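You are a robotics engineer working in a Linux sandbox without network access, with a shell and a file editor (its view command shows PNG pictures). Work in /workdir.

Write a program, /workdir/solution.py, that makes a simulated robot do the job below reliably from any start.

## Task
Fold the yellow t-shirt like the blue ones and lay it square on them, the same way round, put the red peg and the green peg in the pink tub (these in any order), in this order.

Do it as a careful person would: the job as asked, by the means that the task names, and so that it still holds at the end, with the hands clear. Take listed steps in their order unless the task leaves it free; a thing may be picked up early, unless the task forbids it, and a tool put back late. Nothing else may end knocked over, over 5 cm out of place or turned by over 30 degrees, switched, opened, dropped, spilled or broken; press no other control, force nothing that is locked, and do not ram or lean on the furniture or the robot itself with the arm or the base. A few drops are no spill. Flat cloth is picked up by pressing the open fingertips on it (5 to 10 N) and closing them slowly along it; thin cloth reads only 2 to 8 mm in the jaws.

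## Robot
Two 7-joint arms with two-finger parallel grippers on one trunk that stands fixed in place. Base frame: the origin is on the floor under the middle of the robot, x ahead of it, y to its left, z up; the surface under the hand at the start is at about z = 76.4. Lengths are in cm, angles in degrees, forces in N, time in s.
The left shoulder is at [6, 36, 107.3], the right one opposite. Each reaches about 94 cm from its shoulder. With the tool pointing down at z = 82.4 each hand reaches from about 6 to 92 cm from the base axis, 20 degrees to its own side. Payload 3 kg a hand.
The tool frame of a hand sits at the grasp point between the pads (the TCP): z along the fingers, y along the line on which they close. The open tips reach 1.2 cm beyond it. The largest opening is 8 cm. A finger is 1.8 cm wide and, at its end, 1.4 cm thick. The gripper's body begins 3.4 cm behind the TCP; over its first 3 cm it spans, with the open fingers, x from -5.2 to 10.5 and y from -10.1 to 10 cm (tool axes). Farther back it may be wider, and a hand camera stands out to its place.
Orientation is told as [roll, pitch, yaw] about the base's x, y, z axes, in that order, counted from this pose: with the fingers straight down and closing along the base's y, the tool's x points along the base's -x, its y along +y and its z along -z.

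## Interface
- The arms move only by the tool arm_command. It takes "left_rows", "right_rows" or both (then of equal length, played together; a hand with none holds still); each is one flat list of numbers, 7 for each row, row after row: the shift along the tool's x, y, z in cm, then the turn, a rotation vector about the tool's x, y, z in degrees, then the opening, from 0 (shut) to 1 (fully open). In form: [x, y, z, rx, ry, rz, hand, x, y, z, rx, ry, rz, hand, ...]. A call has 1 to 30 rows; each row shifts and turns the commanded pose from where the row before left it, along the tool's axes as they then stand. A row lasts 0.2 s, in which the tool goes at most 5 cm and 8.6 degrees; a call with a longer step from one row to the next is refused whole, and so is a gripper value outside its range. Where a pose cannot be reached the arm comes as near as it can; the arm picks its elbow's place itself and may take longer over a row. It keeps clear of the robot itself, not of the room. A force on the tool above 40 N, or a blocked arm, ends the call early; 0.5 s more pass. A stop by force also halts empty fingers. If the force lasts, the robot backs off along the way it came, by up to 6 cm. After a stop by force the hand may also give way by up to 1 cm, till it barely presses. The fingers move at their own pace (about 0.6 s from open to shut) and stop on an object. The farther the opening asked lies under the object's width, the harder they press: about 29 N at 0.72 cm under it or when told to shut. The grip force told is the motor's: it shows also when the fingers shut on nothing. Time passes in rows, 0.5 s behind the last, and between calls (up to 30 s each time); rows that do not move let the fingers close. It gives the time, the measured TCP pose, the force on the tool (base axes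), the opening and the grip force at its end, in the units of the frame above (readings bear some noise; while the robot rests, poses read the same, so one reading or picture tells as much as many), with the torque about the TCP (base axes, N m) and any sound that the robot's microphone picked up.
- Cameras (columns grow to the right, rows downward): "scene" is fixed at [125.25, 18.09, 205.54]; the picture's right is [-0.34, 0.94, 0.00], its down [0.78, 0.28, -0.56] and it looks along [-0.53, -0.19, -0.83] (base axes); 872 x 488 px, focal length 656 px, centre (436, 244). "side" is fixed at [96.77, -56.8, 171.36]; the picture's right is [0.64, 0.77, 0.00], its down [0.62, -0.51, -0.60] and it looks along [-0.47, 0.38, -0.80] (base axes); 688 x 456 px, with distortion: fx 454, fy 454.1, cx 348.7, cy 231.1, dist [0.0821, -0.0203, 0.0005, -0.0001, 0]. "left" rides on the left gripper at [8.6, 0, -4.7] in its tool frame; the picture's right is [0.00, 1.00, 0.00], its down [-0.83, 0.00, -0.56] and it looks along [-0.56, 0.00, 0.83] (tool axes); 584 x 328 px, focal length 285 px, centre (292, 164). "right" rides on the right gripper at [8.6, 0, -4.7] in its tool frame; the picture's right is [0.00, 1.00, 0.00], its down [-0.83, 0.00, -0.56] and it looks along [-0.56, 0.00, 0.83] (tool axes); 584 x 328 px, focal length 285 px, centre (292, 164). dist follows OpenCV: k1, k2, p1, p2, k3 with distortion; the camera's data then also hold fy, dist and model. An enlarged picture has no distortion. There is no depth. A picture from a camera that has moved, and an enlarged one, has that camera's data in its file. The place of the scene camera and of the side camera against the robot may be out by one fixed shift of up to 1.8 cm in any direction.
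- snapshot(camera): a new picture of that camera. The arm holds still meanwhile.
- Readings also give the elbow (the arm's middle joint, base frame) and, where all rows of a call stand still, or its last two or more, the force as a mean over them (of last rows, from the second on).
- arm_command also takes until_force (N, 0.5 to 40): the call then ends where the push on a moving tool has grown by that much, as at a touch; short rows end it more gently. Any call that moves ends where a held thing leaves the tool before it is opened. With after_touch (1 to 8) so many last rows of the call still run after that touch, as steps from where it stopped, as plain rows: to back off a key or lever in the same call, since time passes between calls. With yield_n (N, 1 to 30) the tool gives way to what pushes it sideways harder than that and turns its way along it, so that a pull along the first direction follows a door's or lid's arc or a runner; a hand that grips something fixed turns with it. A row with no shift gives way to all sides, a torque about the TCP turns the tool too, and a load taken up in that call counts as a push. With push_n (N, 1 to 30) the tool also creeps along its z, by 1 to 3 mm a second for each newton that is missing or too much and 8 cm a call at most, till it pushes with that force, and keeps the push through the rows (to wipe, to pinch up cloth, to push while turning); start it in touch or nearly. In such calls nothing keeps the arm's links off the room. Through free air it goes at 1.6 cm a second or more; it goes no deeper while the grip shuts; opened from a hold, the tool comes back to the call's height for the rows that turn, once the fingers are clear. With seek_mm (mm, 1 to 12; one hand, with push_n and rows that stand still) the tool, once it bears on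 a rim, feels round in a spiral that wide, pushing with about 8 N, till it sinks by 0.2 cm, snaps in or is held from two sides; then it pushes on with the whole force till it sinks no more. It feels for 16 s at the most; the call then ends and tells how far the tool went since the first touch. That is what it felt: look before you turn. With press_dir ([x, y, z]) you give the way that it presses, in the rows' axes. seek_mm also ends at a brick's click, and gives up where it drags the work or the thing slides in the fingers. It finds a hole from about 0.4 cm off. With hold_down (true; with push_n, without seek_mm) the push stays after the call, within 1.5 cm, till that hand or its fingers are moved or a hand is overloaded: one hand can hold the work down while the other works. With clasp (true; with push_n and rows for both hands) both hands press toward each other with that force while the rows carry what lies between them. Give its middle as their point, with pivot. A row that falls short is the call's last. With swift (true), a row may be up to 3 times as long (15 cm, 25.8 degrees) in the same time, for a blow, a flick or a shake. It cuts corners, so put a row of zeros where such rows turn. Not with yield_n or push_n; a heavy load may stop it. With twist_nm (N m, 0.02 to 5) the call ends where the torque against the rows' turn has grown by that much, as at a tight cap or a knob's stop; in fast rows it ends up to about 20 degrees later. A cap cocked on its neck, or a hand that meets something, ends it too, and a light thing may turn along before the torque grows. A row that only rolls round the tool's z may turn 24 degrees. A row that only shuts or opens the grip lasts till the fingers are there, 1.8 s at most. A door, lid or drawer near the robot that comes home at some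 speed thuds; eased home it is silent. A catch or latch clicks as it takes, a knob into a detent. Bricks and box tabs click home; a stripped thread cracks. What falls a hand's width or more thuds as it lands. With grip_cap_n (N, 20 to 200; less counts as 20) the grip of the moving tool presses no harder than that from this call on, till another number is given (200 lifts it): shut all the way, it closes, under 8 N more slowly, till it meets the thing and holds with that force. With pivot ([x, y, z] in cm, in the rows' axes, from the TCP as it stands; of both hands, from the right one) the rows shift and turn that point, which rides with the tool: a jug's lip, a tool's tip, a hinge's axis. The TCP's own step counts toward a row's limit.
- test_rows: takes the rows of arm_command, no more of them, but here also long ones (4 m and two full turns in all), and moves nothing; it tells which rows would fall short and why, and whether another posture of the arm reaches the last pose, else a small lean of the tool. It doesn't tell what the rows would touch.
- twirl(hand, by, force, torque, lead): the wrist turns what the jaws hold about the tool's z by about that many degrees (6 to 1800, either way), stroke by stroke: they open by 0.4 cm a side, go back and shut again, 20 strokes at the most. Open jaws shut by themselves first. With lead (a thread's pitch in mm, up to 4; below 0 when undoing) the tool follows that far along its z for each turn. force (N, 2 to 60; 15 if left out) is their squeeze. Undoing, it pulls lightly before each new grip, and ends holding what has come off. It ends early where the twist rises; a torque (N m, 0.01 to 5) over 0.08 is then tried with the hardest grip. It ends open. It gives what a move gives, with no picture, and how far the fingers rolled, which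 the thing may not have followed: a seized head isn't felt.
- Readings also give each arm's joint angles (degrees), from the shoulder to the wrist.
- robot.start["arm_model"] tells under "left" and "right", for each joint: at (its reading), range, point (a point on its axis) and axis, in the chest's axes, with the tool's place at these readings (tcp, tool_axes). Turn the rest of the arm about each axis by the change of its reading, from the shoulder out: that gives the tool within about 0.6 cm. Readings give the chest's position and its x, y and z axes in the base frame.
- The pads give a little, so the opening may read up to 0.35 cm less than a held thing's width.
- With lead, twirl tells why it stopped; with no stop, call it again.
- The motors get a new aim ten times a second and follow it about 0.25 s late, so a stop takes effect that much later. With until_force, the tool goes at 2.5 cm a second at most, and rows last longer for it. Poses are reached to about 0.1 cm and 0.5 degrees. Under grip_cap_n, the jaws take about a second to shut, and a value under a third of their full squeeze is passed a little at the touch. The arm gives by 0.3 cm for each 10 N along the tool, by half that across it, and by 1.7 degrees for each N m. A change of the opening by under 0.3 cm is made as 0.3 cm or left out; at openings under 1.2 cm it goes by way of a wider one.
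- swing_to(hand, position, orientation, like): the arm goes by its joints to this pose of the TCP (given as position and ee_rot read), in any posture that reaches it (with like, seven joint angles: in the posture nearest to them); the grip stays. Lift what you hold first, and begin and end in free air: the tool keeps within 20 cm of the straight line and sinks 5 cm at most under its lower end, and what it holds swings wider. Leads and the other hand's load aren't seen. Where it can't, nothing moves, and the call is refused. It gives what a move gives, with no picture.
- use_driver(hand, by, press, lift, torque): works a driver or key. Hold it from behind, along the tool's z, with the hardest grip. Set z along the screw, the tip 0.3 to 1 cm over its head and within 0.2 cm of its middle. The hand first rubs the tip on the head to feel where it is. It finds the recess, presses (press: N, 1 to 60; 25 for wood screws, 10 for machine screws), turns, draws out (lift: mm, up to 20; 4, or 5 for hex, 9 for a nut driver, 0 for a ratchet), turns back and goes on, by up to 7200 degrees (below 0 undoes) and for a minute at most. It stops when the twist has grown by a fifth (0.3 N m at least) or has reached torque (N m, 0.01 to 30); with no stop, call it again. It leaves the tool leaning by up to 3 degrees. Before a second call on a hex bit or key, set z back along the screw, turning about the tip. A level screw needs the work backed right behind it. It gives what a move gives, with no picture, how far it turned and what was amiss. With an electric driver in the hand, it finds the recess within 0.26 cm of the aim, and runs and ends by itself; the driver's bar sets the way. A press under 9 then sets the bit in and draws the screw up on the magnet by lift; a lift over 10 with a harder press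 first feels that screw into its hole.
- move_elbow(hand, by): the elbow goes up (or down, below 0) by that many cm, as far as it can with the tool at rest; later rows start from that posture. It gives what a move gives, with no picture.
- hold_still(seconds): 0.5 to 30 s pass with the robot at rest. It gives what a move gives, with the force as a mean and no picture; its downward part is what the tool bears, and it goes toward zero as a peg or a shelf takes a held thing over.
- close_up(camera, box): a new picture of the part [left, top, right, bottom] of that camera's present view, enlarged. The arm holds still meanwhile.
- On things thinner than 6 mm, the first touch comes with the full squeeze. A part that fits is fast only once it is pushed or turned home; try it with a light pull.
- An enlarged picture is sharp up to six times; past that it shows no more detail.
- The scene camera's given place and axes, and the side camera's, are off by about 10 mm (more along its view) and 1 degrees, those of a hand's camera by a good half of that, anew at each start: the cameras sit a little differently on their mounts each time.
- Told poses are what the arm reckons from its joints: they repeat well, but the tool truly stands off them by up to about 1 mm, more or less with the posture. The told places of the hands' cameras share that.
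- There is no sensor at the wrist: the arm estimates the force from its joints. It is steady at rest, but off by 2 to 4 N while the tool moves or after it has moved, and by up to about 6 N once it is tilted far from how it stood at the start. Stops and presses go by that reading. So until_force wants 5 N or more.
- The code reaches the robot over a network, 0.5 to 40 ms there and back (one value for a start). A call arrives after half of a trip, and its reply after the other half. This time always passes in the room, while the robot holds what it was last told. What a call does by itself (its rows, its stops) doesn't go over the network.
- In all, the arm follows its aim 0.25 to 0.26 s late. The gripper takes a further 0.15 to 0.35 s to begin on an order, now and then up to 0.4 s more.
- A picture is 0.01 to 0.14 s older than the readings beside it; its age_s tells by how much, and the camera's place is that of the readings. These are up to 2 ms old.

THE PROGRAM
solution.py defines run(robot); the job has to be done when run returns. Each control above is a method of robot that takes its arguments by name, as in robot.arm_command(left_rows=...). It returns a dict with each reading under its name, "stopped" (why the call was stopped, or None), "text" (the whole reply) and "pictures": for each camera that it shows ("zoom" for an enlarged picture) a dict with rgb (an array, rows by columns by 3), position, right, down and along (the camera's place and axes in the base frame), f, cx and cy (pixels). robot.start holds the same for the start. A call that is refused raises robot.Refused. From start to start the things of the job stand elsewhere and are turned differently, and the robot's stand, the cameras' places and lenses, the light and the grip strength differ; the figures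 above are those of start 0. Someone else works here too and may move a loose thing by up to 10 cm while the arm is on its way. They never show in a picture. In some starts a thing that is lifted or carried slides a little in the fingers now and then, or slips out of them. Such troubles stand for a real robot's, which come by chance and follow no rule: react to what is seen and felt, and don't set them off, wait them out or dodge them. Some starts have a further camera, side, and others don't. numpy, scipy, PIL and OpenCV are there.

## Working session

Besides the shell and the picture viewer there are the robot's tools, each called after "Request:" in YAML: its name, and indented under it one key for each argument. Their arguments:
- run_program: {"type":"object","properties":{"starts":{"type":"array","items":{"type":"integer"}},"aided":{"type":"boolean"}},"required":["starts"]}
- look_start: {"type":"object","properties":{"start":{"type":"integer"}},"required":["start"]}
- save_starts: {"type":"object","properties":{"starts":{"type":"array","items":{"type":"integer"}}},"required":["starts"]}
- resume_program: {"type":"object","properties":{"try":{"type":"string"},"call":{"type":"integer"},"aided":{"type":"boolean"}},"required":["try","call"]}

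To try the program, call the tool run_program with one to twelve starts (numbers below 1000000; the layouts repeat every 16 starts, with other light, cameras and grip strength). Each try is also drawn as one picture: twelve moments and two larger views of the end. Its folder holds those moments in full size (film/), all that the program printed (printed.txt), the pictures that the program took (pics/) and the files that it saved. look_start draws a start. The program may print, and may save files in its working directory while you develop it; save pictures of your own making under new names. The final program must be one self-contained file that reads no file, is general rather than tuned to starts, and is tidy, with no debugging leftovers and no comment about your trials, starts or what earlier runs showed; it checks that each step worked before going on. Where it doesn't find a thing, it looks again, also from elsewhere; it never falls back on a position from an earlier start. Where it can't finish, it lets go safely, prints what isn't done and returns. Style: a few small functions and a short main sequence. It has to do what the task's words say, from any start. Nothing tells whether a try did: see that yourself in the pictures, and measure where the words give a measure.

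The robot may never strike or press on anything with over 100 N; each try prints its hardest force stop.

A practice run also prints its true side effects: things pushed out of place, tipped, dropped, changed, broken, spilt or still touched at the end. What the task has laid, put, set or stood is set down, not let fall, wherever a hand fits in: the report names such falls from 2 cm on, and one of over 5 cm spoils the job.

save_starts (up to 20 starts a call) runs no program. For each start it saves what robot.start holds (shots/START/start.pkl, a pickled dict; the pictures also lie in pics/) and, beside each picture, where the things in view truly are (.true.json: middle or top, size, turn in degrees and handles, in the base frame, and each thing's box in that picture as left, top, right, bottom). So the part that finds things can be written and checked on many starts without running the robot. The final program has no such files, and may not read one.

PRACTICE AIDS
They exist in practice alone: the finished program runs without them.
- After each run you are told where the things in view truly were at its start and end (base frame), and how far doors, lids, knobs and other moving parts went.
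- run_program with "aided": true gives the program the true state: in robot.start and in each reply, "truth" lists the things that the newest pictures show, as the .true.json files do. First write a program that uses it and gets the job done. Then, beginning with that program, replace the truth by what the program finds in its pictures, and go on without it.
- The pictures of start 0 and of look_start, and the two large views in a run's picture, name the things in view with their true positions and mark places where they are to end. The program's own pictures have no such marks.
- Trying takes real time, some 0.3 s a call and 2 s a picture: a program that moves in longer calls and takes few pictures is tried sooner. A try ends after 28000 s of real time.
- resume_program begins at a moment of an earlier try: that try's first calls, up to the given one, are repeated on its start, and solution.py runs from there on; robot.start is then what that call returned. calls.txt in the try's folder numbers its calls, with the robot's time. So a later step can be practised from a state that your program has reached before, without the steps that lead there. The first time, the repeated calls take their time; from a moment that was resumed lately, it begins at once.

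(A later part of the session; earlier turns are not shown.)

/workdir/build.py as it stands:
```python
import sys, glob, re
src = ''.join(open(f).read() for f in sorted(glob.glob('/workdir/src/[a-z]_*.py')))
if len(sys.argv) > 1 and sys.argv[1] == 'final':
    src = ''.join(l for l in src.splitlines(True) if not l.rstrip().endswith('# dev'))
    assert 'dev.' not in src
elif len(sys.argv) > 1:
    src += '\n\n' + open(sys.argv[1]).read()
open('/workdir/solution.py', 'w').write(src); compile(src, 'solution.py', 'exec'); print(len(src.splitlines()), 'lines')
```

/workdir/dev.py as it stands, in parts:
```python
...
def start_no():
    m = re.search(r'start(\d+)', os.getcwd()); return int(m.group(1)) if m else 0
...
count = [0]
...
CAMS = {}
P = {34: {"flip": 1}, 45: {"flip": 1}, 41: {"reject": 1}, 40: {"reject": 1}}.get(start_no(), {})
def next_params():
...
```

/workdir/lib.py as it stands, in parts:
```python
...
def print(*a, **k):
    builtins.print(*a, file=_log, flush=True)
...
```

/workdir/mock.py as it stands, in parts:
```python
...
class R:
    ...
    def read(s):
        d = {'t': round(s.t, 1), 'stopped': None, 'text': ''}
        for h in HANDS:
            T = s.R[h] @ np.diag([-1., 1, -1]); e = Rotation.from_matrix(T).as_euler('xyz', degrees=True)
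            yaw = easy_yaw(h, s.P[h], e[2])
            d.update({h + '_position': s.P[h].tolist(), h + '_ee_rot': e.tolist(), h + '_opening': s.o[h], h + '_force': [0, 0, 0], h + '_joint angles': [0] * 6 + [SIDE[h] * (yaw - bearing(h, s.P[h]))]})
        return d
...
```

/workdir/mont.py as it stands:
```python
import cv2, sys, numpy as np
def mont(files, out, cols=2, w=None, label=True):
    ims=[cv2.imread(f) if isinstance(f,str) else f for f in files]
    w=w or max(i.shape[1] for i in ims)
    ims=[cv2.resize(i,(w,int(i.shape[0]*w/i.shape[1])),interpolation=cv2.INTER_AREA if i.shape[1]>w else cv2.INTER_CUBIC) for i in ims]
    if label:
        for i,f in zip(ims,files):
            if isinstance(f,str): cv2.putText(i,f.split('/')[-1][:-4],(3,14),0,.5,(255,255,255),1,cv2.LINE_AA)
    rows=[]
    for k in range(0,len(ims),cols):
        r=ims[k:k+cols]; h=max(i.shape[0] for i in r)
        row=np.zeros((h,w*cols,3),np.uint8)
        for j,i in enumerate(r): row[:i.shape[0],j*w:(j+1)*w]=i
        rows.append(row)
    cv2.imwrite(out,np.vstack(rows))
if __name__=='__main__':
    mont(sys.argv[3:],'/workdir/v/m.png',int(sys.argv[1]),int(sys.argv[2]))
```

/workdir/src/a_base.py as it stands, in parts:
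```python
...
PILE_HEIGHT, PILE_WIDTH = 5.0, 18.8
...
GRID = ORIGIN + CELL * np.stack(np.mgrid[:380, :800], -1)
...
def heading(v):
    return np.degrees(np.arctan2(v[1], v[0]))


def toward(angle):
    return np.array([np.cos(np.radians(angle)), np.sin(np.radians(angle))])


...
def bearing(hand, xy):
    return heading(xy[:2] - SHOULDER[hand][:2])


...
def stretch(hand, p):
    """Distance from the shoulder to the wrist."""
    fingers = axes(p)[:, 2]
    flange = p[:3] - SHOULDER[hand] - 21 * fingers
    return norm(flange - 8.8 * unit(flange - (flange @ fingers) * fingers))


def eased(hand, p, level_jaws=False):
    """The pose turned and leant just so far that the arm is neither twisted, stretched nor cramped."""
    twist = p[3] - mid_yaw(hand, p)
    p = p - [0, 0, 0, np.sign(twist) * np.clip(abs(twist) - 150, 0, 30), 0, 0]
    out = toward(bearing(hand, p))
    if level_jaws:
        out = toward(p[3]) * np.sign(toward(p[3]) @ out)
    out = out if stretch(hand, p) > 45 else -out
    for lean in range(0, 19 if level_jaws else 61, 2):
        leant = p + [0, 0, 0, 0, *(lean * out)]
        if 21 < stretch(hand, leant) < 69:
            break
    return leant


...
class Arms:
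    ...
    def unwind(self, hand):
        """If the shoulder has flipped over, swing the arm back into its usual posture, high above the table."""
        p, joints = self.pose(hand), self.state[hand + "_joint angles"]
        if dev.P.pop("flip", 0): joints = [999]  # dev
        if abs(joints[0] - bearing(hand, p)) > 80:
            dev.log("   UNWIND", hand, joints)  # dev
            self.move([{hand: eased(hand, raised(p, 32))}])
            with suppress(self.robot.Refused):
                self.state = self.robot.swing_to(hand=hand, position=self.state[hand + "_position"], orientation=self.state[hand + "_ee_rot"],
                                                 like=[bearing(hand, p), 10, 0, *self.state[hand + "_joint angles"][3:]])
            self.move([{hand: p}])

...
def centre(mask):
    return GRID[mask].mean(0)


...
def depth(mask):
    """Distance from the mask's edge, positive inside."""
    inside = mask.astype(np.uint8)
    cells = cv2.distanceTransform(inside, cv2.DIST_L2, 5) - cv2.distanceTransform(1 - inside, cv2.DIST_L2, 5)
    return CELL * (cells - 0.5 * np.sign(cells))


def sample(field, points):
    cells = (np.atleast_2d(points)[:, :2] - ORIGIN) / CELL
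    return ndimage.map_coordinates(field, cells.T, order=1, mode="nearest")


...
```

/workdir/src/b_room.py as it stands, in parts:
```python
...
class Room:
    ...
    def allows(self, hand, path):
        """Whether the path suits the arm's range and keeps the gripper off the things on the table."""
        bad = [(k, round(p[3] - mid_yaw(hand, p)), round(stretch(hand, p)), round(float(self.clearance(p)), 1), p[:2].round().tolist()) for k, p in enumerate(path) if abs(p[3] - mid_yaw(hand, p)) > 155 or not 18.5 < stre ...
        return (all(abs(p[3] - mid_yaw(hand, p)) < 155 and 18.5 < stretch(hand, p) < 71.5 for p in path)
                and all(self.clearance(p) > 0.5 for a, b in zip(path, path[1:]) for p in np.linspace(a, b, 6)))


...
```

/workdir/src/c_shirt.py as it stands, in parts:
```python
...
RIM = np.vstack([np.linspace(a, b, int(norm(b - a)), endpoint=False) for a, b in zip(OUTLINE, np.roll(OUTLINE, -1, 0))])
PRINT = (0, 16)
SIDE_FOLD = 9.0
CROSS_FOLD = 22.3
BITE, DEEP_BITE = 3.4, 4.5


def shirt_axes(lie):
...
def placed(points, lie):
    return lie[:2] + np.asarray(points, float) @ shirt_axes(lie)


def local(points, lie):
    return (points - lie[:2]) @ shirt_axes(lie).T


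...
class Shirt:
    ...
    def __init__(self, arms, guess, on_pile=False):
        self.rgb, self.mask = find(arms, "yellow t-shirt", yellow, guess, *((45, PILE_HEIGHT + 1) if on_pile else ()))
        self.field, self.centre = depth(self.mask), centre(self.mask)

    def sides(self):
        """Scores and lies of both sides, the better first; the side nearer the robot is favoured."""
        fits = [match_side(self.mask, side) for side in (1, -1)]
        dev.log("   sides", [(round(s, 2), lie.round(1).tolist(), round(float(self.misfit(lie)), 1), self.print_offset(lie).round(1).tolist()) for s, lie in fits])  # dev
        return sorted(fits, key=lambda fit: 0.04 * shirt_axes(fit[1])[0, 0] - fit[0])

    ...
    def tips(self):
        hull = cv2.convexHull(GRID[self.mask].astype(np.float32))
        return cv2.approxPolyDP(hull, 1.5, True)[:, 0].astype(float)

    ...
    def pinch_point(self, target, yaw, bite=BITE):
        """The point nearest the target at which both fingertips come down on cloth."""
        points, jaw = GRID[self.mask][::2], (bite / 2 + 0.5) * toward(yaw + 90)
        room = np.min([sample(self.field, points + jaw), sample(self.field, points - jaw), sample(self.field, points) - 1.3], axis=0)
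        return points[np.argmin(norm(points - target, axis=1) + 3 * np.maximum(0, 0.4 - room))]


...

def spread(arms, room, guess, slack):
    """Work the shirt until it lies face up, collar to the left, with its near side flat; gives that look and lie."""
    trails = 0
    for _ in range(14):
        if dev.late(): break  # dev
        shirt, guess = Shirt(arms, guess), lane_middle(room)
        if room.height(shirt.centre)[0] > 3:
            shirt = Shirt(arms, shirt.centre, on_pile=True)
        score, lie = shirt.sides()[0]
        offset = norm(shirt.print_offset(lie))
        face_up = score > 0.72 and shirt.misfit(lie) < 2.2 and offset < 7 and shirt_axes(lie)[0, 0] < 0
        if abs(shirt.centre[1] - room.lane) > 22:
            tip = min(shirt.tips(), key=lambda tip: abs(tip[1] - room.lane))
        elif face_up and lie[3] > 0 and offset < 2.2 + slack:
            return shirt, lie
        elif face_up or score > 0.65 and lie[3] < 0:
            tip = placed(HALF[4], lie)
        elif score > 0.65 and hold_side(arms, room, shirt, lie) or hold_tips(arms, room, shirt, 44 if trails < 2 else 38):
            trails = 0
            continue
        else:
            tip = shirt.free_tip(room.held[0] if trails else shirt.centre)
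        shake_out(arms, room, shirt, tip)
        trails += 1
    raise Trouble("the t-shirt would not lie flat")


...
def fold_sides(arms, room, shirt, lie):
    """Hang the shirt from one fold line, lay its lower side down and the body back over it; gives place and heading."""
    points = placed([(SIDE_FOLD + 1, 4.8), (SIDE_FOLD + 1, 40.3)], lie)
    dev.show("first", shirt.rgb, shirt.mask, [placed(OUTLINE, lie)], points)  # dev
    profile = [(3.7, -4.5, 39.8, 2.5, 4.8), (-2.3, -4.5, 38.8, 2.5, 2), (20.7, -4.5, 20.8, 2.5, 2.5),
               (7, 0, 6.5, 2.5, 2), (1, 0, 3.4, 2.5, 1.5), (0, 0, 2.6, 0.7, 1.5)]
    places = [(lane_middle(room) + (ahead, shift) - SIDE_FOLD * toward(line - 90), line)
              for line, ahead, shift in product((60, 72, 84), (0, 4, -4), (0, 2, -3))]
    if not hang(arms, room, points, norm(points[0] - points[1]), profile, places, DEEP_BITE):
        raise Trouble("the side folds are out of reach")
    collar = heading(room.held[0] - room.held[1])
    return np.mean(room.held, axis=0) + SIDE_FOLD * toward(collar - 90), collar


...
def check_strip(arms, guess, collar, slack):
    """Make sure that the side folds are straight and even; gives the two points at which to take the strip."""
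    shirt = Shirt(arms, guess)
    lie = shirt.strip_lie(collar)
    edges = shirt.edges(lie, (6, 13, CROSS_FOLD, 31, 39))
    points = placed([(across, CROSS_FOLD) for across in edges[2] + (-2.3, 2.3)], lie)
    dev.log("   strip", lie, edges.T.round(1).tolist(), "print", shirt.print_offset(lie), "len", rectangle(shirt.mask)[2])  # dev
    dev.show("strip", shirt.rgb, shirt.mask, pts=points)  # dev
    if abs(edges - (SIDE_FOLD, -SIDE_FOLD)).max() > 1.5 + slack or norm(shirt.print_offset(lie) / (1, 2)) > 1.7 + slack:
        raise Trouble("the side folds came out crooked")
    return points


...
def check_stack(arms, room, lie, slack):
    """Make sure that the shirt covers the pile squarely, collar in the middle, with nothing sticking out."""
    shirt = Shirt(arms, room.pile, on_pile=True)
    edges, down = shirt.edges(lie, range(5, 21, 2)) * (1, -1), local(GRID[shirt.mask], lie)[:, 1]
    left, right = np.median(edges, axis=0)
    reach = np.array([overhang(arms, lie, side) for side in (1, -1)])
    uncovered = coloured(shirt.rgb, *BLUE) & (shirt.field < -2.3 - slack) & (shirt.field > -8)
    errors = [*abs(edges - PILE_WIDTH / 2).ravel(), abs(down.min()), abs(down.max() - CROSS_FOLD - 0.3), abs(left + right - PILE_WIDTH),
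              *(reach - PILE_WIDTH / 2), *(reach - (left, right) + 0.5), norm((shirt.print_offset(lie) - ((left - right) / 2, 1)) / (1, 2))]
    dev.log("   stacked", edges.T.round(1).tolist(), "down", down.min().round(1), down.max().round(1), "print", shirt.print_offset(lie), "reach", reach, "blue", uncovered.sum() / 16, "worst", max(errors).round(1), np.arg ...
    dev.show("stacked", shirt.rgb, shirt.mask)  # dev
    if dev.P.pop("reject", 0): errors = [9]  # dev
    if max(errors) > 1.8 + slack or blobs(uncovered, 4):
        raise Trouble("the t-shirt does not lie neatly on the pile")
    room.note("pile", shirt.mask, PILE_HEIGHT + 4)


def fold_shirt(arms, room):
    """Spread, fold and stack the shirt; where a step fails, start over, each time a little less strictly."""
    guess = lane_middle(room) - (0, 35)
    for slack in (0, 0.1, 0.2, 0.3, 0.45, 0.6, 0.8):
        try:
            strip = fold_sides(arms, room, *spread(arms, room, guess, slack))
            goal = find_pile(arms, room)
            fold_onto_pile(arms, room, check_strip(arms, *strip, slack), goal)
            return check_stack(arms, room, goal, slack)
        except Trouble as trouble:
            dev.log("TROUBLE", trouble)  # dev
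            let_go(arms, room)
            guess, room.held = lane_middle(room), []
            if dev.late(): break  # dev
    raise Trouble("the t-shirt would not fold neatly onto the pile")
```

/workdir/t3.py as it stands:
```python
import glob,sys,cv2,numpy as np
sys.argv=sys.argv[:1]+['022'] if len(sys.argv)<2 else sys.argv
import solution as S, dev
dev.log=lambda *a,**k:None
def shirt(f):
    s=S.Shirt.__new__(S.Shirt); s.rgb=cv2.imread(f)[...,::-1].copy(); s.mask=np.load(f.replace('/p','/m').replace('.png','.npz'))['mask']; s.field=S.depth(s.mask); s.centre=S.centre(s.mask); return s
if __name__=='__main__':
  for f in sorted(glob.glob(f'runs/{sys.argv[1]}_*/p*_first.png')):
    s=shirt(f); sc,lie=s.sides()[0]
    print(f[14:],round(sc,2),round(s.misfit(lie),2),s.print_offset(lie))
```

```bash
cd /workdir && python3 t3.py 022; cat ev.py; cat mock.py | head -60
```

```text
16/p12_first.png 0.9 0.54 [ 2.  -0.6]
17/p11_first.png 0.89 0.4 [1.  0.1]
18/p13_first.png 0.87 0.51 [1.9 0.8]
20/p09_first.png 0.88 0.59 [0.9 0.7]
21/p09_first.png 0.85 0.91 [ 2.5 -0.4]
24/p08_first.png 0.87 1.72 [ 3.6 -2.1]
27/p13_first.png 0.89 0.52 [2.3 0.2]
28/p12_first.png 0.87 0.59 [1.5 0.1]
31/p08_first.png 0.88 0.57 [1.8 0.1]
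import sys,re
run=sys.argv[1]; pat=sys.argv[2]
for k in sys.argv[3:]:
    L=open(f'runs/{run}_start{k}/log.txt').read().split('\n'); plan=mark=None; shown=set(); print('==',k)
    for i,l in enumerate(L):
        if l.startswith('   plan'): plan=l
        if re.match(r'\s+\[d\d+',l): mark=l.strip()
        if re.search(pat,l) and l.startswith('#') and ' t=' in l and (mark,plan) not in shown:
            shown.add((mark,plan))
            print(mark,re.sub(r'\.0|,','',plan)[3:200])
            l=re.sub(r'real \d+ |\(the readings are from after the stop\); the commanded pose is now the measured one|out of reach, approached as far as the arm can|the force on the tool passed its limit ','',l)
            print('   ',re.sub(r' +',' ',l)[:340])
import sys, os, json, glob, shutil
sys.path.insert(0, '/workdir'); shutil.rmtree('/tmp/mock', ignore_errors=True); os.makedirs('/tmp/mock'); os.chdir('/tmp/mock')
from solution import *
import solution as S
def load(f):
    j = json.load(open(f[:-4] + '.json')); j = {k: (np.array(v) if isinstance(v, list) else v) for k, v in j.items()}
    j['rgb'] = cv2.imread(f)[:, :, ::-1].copy(); return j
K = sys.argv[1]
base = plan_view(load(glob.glob(f'/workdir/runs/005_start{K}/pics/003_right.png')[0]), 0.5)
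seen = morph(base.any(axis=2), cv2.MORPH_ERODE, 4); heap = yellow(base); base[~seen] = np.median(base[seen], 0)
empty = base.copy(); empty[morph(heap, cv2.MORPH_DILATE, 1)] = np.median(base[seen], 0)
pile = centre(blue(base)); lane = pile[1] - (41 if pile[1] > 15 else 38); X = max(pile[0] - 16, 26)
def draw(poly, lie, pr=False):
    im = empty.copy(); cell = lambda p: np.round((p - ORIGIN) / CELL).astype(np.int32)[..., ::-1]
    cv2.fillPoly(im, [cell(placed(poly, lie))], (150, 110, 30))
    if pr: cv2.circle(im, tuple(int(v) for v in cell(placed(PRINT, lie))), 11, (150, 45, 25), 4)
    return im
half = lambda u: np.column_stack([np.maximum(RIM[:, 0], -u), RIM[:, 1]])
strip = np.column_stack([np.clip(RIM[:, 0], -9.2, 9.2), RIM[:, 1]]); packet = np.column_stack([strip[:, 0], np.minimum(strip[:, 1], 22)])
diag = np.array([(-25.3, 11.4), (-14.1, 4.6), (-5.2, 0), (0, 1.7), (5.2, 0), (14.1, 4.6), (25.3, 11.4), (20.8, 19.8), (16.6, 18.7), (15.5, 41)])
STATES = [base, draw([(-25, 0), (-10, 8), (25, 0), (0, -9)], np.array([X + 13, lane - 1, 0, 1])),
          draw(diag, np.array([X + 10, lane + 12, 144, 1])), draw(half(13), np.array([X + 28.5, lane + 21, 90, 1])), draw(half(13), np.array([X + 28.5, lane + 21, 90, 1]), True),
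          draw(strip, np.array([X + 33, lane + 19, 60, 1]), True),
          draw(packet, np.array([pile[0] + 11, pile[1], 0, 1]), True)]
class R:
    class Refused(Exception): pass
    def __init__(s):
        s.P = {'left': np.array([67.75, 13.92, 109.03]), 'right': np.array([50.8, -33.92, 109.67])}; s.R = {h: np.diag([-1., 1, -1]) for h in HANDS}
        s.o = {h: 8. for h in HANDS}; s.t = 0; s.k = 0; s.start = s.read()
    def read(s):
        d = {'t': round(s.t, 1), 'stopped': None, 'text': ''}
        for h in HANDS:
            T = s.R[h] @ np.diag([-1., 1, -1]); e = Rotation.from_matrix(T).as_euler('xyz', degrees=True)
            yaw = easy_yaw(h, s.P[h], e[2])
            d.update({h + '_position': s.P[h].tolist(), h + '_ee_rot': e.tolist(), h + '_opening': s.o[h], h + '_force': [0, 0, 0], h + '_joint angles': [0] * 6 + [SIDE[h] * (yaw - bearing(h, s.P[h]))]})
        return d
    def arm_command(s, **kw):
        released = False
        for h in HANDS:
            rows = np.reshape(kw.get(h + '_rows', []), (-1, 7)); assert len(rows) <= 30
            for r in rows:
                assert norm(r[:3]) <= 5 and norm(r[3:6]) <= 8.6 and 0 <= r[6] <= 1, r
                s.P[h] = s.P[h] + s.R[h] @ r[:3]; s.R[h] = s.R[h] @ Rotation.from_rotvec(r[3:6], degrees=True).as_matrix()
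                released |= s.o[h] < .6 and r[6] > .2; s.o[h] = max(r[6] * 8, .4 if s.k < 6 else 1.4)
                s.P[h][2] = max(s.P[h][2], 77.7)
        s.k += released; s.t += .5 + .2 * max(len(kw.get(h + '_rows', [])) for h in HANDS) / 7
        return s.read()
    def test_rows(s, **kw):
        for v in kw.values(): assert len(v) <= 210, len(v) / 7
        return {'text': 'ok'}
    def snapshot(s, camera):
        if camera == 'scene': return s.read()
        R = s.R[camera]; p = {'position': s.P[camera] + R @ CAMERA, 'right': R @ [0, 1, 0], 'down': R @ unit([-.83, 0, -.56]), 'along': R @ unit([-.56, 0, .83]), 'f': 285, 'cx': 292, 'cy': 164}
        uv = np.stack(np.mgrid[:328, :584][::-1], -1).reshape(-1, 2) + .5
        c = ((on_table(p, uv)[:, :2] - ORIGIN) / CELL).reshape(328, 584, 2).astype(np.float32)
        p['rgb'] = cv2.remap(STATES[min(s.k, 6)], c[..., 1], c[..., 0], cv2.INTER_LINEAR, borderMode=cv2.BORDER_REPLICATE)
        return {**s.read(), 'pictures': {camera: p}}
try: run(R())
except Trouble as e: print('Trouble', e)
```

```bash
cd /workdir && rm -rf src_023 && cp -r src src_023 && python3 - <<'E'
import re
def sub(f,a,b):
    s=open(f).read(); assert s.count(a)==1,(f,a,s.count(a)); open(f,'w').write(s.replace(a,b))
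A,B,C='src/a_base.py','src/b_room.py','src/c_shirt.py'
sub(A,"if 21 < stretch(hand, leant) < 69:","if 24 < stretch(hand, leant) < 69:")
sub(A,"if abs(joints[0] - bearing(hand, p)) > 80:","if abs(joints[0] - bearing(hand, p)) > 80 or abs(joints[2]) > 95:")
sub(A,'''        if dev.P.pop("flip", 0): joints = [999]  # dev\n''','')
sub(B,"or not 18.5 < stretch(hand, p) < 71.5 or self","or not 22.3 < stretch(hand, p) < 71.5 or self")
sub(B,"< 155 and 18.5 < stretch","< 155 and 22.3 < stretch")
sub(C,"PRINT = (0, 16)\nSIDE_FOLD = 9.0","PRINT = (0.8, 16)\nSIDE_FOLD = 8.6")
sub(C,"BITE, DEEP_BITE = 3.4, 4.5\n","BITE, DEEP_BITE = 3.4, 4.5\nSLACKS = (0, 0.1, 0.2, 0.3, 0.45, 0.6, 0.8)\n")
sub(C,"        self.field, self.centre = depth(self.mask), centre(self.mask)\n","        self.field, self.centre = depth(self.mask), centre(self.mask)\n        self.margin = 2.5 if on_pile else 0\n")
sub(C,"""        return points[np.argmin(norm(points - target, axis=1) + 3 * np.maximum(0, 0.4 - room))]""",
"""        lack = self.margin - room
        return points[np.argmin(norm(points - target, axis=1) + 3 * np.maximum(0, lack + 0.4) + 10 * np.maximum(0, lack))]""")
sub(C,"def spread(arms, room, guess, slack):","def spread(arms, room, guess, attempt):")
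sub(C,"    for _ in range(14):\n        if dev.late","    for step in range(16):\n        if dev.late")
sub(C,"""        elif face_up and lie[3] > 0 and offset < 2.2 + slack:
""","""        elif attempt and not step:
            tip = shirt.tips()[attempt % len(shirt.tips())]
        elif face_up and lie[3] > 0 and offset < 2.2 + SLACKS[attempt]:
""")
sub(C,"placed([(SIDE_FOLD + 1, 4.8), (SIDE_FOLD + 1, 40.3)], lie)","placed([(SIDE_FOLD + 0.4, 4.4), (SIDE_FOLD + 0.4, 40.3)], lie)")
sub(C,"[(3.7, -4.5, 39.8, 2.5, 4.8), (-2.3, -4.5, 38.8, 2.5, 2), (20.7, -4.5, 20.8, 2.5, 2.5),","[(2.6, -4.5, 38.8, 2.5, 4.8), (-3.4, -4.5, 37.8, 2.5, 2), (19.6, -4.5, 19.7, 2.5, 2.5),")
sub(C,"/ (1, 2)) > 1.7 + slack:","/ (1, 2)) > 1.9 + slack:")
sub(C,"abs(left + right - PILE_WIDTH),","abs(left + right - PILE_WIDTH) - 0.3,")
sub(C,"    for slack in (0, 0.1, 0.2, 0.3, 0.45, 0.6, 0.8):","    for attempt, slack in enumerate(SLACKS):")
sub(C,"*spread(arms, room, guess, slack))","*spread(arms, room, guess, attempt))")
sub(C,'''    if dev.P.pop("reject", 0): errors = [9]  # dev\n''','')
sub('dev.py','''P = {34: {"flip": 1}, 45: {"flip": 1}, 41: {"reject": 1}, 40: {"reject": 1}}.get(start_no(), {})''','P = {}')
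sub('t3.py','s.centre=S.centre(s.mask); return s','s.centre=S.centre(s.mask); s.margin=0; return s')
E
python3 build.py && cat pin.py
```

```text
991 lines
import sys,glob,re
run=sys.argv[1]
for d in sorted(glob.glob(f'runs/{run}_*'), key=lambda d:int(d.split('start')[1])):
    out=[]; last=None; L=open(d+'/log.txt').read().split('\n')
    for i,l in enumerate(L):
        m=re.match(r'\s+\[d(\d+)_(\w+)\]',l)
        if m: last=m[2]
        if 'push_n' in l:
            o=re.findall(r' o([\d.]+)',l)
            nxt=[x for x in L[i+1:i+4] if x.startswith('#') and ' t=' in x][:1]
            o2=re.findall(r' o([\d.]+)',nxt[0]) if nxt else ''
            out.append(f"{last}:{'/'.join(o)}>{'/'.join(o2)}")
    print(d.split('start')[1],' '.join(out))
```

```bash
cd /workdir && cat > t4.py <<'E'
import sys,glob,cv2,numpy as np
sys.argv=sys.argv[:1]
import t3,solution as S
from itertools import combinations
from mont import mont
def old(s,target,yaw,bite):
    points, jaw = S.GRID[s.mask][::2], (bite / 2 + 0.5) * S.toward(yaw + 90)
    room = np.min([S.sample(s.field, points + jaw), S.sample(s.field, points - jaw), S.sample(s.field, points) - 1.3], axis=0)
    return points[np.argmin(S.norm(points - target, axis=1) + 3 * np.maximum(0, 0.4 - room))]
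d=[]
for f in sorted(glob.glob('runs/023_*/p*_tips.png')):
    s=t3.shirt(f); a,b=max(combinations(s.tips(),2),key=lambda p:S.norm(p[0]-p[1]))
    for t in (a,b):
        y=S.heading(a-b); d.append((S.norm(old(s,t,y,3.4)-t),S.norm(s.pinch_point(t,y)-t)))
d=np.array(d); print('tips',len(d),np.percentile(d,[10,50,75,90,100],axis=0).T.round(1))
d=[]
for f in sorted(glob.glob('runs/023_*/p*_side.png')):
    s=t3.shirt(f); sc,lie=s.sides()[0]; t=min(s.tips(), key=lambda tip: S.norm(S.local(tip, lie) - (18, 46)))
    d.append((S.norm(old(s,t,lie[2],4.5)-t),S.norm(s.pinch_point(t,lie[2],4.5)-t),S.norm(s.pinch_point(t,lie[2],3.4)-t)))
d=np.array(d); print('side',len(d),np.percentile(d,[10,50,75,90,100],axis=0).T.round(1))
E
python3 t4.py; (timeout 500 python3 mock.py 7; grep -E "plan|TROUBLE|NOT" /tmp/mock/log.txt | cut -c1-200 | head -30)
```

```text
tips 100 [[1.1 2.3 2.8 3.  5.3]
 [1.9 2.5 3.3 5.2 8.3]]
side 43 [[2.8 3.4 4.3 5.9 6.7]
 [3.  3.4 5.1 6.1 6.7]
 [2.4 3.  3.9 5.  5.8]]
Not done: folding the t-shirt onto the pile, putting the pegs in the tub (the t-shirt would not fold neatly onto the pile).
   plan (0,) [('r', [37.0, -77.0, 79.0, -82.0, 0.0, 0.0], [39.0, -22.0, 80.0, 90.0, 0.0, 0.0])]
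   plan (0, 0) [('l', [40.0, -20.0, 78.0, -92.0, -0.0, -0.0], [63.0, -19.0, 79.0, -90.0, 4.0, -4.0]), ('r', [38.0, -56.0, 78.0, 88.0, 0.0, 0.0], [63.0, -55.0, 79.0, 90.0, 0.0, -0.0])]
   plan (0, 0) [('l', [34.0, -38.0, 78.0, -216.0, 8.0, -6.0], [70.0, -22.0, 79.0, -240.0, 22.0, -30.0]), ('r', [58.0, -56.0, 78.0, 144.0, 0.0, 0.0], [70.0, -52.0, 79.0, 90.0, 0.0, -0.0])]
   plan (0, 0) [('l', [43.0, -20.0, 78.0, -252.0, 0.0, -0.0], [70.0, -19.0, 79.0, -240.0, 20.0, -17.0]), ('r', [42.0, -56.0, 78.0, 88.0, 0.0, 0.0], [70.0, -55.0, 79.0, 90.0, 0.0, -0.0])]
   plan (0, 0) [('l', [46.0, -19.0, 78.0, -90.0, -0.0, -0.0], [51.0, -17.0, 79.0, -120.0, 0.0, 0.0]), ('r', [46.0, -55.0, 78.0, 90.0, 0.0, 0.0], [32.0, -49.0, 79.0, 60.0, -7.0, 3.0])]
   plan (0, 0) [('l', [42.0, -33.0, 78.0, -30.0, 12.0, -7.0], [29.0, 9.0, 84.0, -90.0, -6.0, -14.0]), ('r', [54.0, -40.0, 78.0, 150.0, -12.0, 7.0], [29.0, -5.0, 84.0, 90.0, 0.0, 22.0])]
TROUBLE the t-shirt does not lie neatly on the pile
   plan (0,) [('r', [42.0, -1.0, 85.0, 135.0, 0.0, 0.0], [39.0, -22.0, 80.0, 90.0, 0.0, 0.0])]
   plan (0,) [('r', [42.0, -1.0, 85.0, 135.0, 0.0, 0.0], [39.0, -22.0, 80.0, 90.0, 0.0, 0.0])]
   plan (0,) [('r', [42.0, -1.0, 85.0, 135.0, 0.0, 0.0], [39.0, -22.0, 80.0, 90.0, 0.0, 0.0])]
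   plan (0,) [('r', [42.0, -1.0, 85.0, 135.0, 0.0, 0.0], [39.0, -22.0, 80.0, 90.0, 0.0, 0.0])]
   plan (0,) [('r', [42.0, -1.0, 85.0, 135.0, 0.0, 0.0], [39.0, -22.0, 80.0, 90.0, 0.0, 0.0])]
   plan (0,) [('r', [42.0, -1.0, 85.0, 135.0, 0.0, 0.0], [39.0, -22.0, 80.0, 90.0, 0.0, 0.0])]
   plan (0,) [('r', [42.0, -1.0, 85.0, 135.0, 0.0, 0.0], [39.0, -22.0, 80.0, 90.0, 0.0, 0.0])]
   plan (0,) [('r', [42.0, -1.0, 85.0, 135.0, 0.0, 0.0], [39.0, -22.0, 80.0, 90.0, 0.0, 0.0])]
   plan (0,) [('r', [42.0, -1.0, 85.0, 135.0, 0.0, 0.0], [39.0, -22.0, 80.0, 90.0, 0.0, 0.0])]
   plan (0,) [('r', [42.0, -1.0, 85.0, 135.0, 0.0, 0.0], [39.0, -22.0, 80.0, 90.0, 0.0, 0.0])]
   plan (0,) [('r', [42.0, -1.0, 85.0, 135.0, 0.0, 0.0], [39.0, -22.0, 80.0, 90.0, 0.0, 0.0])]
   plan (0,) [('r', [42.0, -1.0, 85.0, 135.0, 0.0, 0.0], [39.0, -22.0, 80.0, 90.0, 0.0, 0.0])]
   plan (0,) [('r', [42.0, -1.0, 85.0, 135.0, 0.0, 0.0], [39.0, -22.0, 80.0, 90.0, 0.0, 0.0])]
   plan (0,) [('r', [42.0, -1.0, 85.0, 135.0, 0.0, 0.0], [39.0, -22.0, 80.0, 90.0, 0.0, 0.0])]
   plan (0,) [('r', [42.0, -1.0, 85.0, 135.0, 0.0, 0.0], [39.0, -22.0, 80.0, 90.0, 0.0, 0.0])]
   plan (0,) [('r', [42.0, -1.0, 85.0, 135.0, 0.0, 0.0], [39.0, -22.0, 80.0, 90.0, 0.0, 0.0])]
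TROUBLE the t-shirt would not lie flat
   plan (0,) [('r', [42.0, -1.0, 85.0, 135.0, 0.0, 0.0], [39.0, -22.0, 80.0, 90.0, 0.0, 0.0])]
   plan (0,) [('r', [42.0, -1.0, 85.0, 135.0, 0.0, 0.0], [39.0, -22.0, 80.0, 90.0, 0.0, 0.0])]
   plan (0,) [('r', [42.0, -1.0, 85.0, 135.0, 0.0, 0.0], [39.0, -22.0, 80.0, 90.0, 0.0, 0.0])]
   plan (0,) [('r', [42.0, -1.0, 85.0, 135.0, 0.0, 0.0], [39.0, -22.0, 80.0, 90.0, 0.0, 0.0])]
   plan (0,) [('r', [42.0, -1.0, 85.0, 135.0, 0.0, 0.0], [39.0, -22.0, 80.0, 90.0, 0.0, 0.0])]
   plan (0,) [('r', [42.0, -1.0, 85.0, 135.0, 0.0, 0.0], [39.0, -22.0, 80.0, 90.0, 0.0, 0.0])]
```

```bash
cd /workdir && sed -i 's/^LIMIT = .*/LIMIT = 4800/' dev.py && ls STOP 2>/dev/null; python3 build.py
```

```text
991 lines
```

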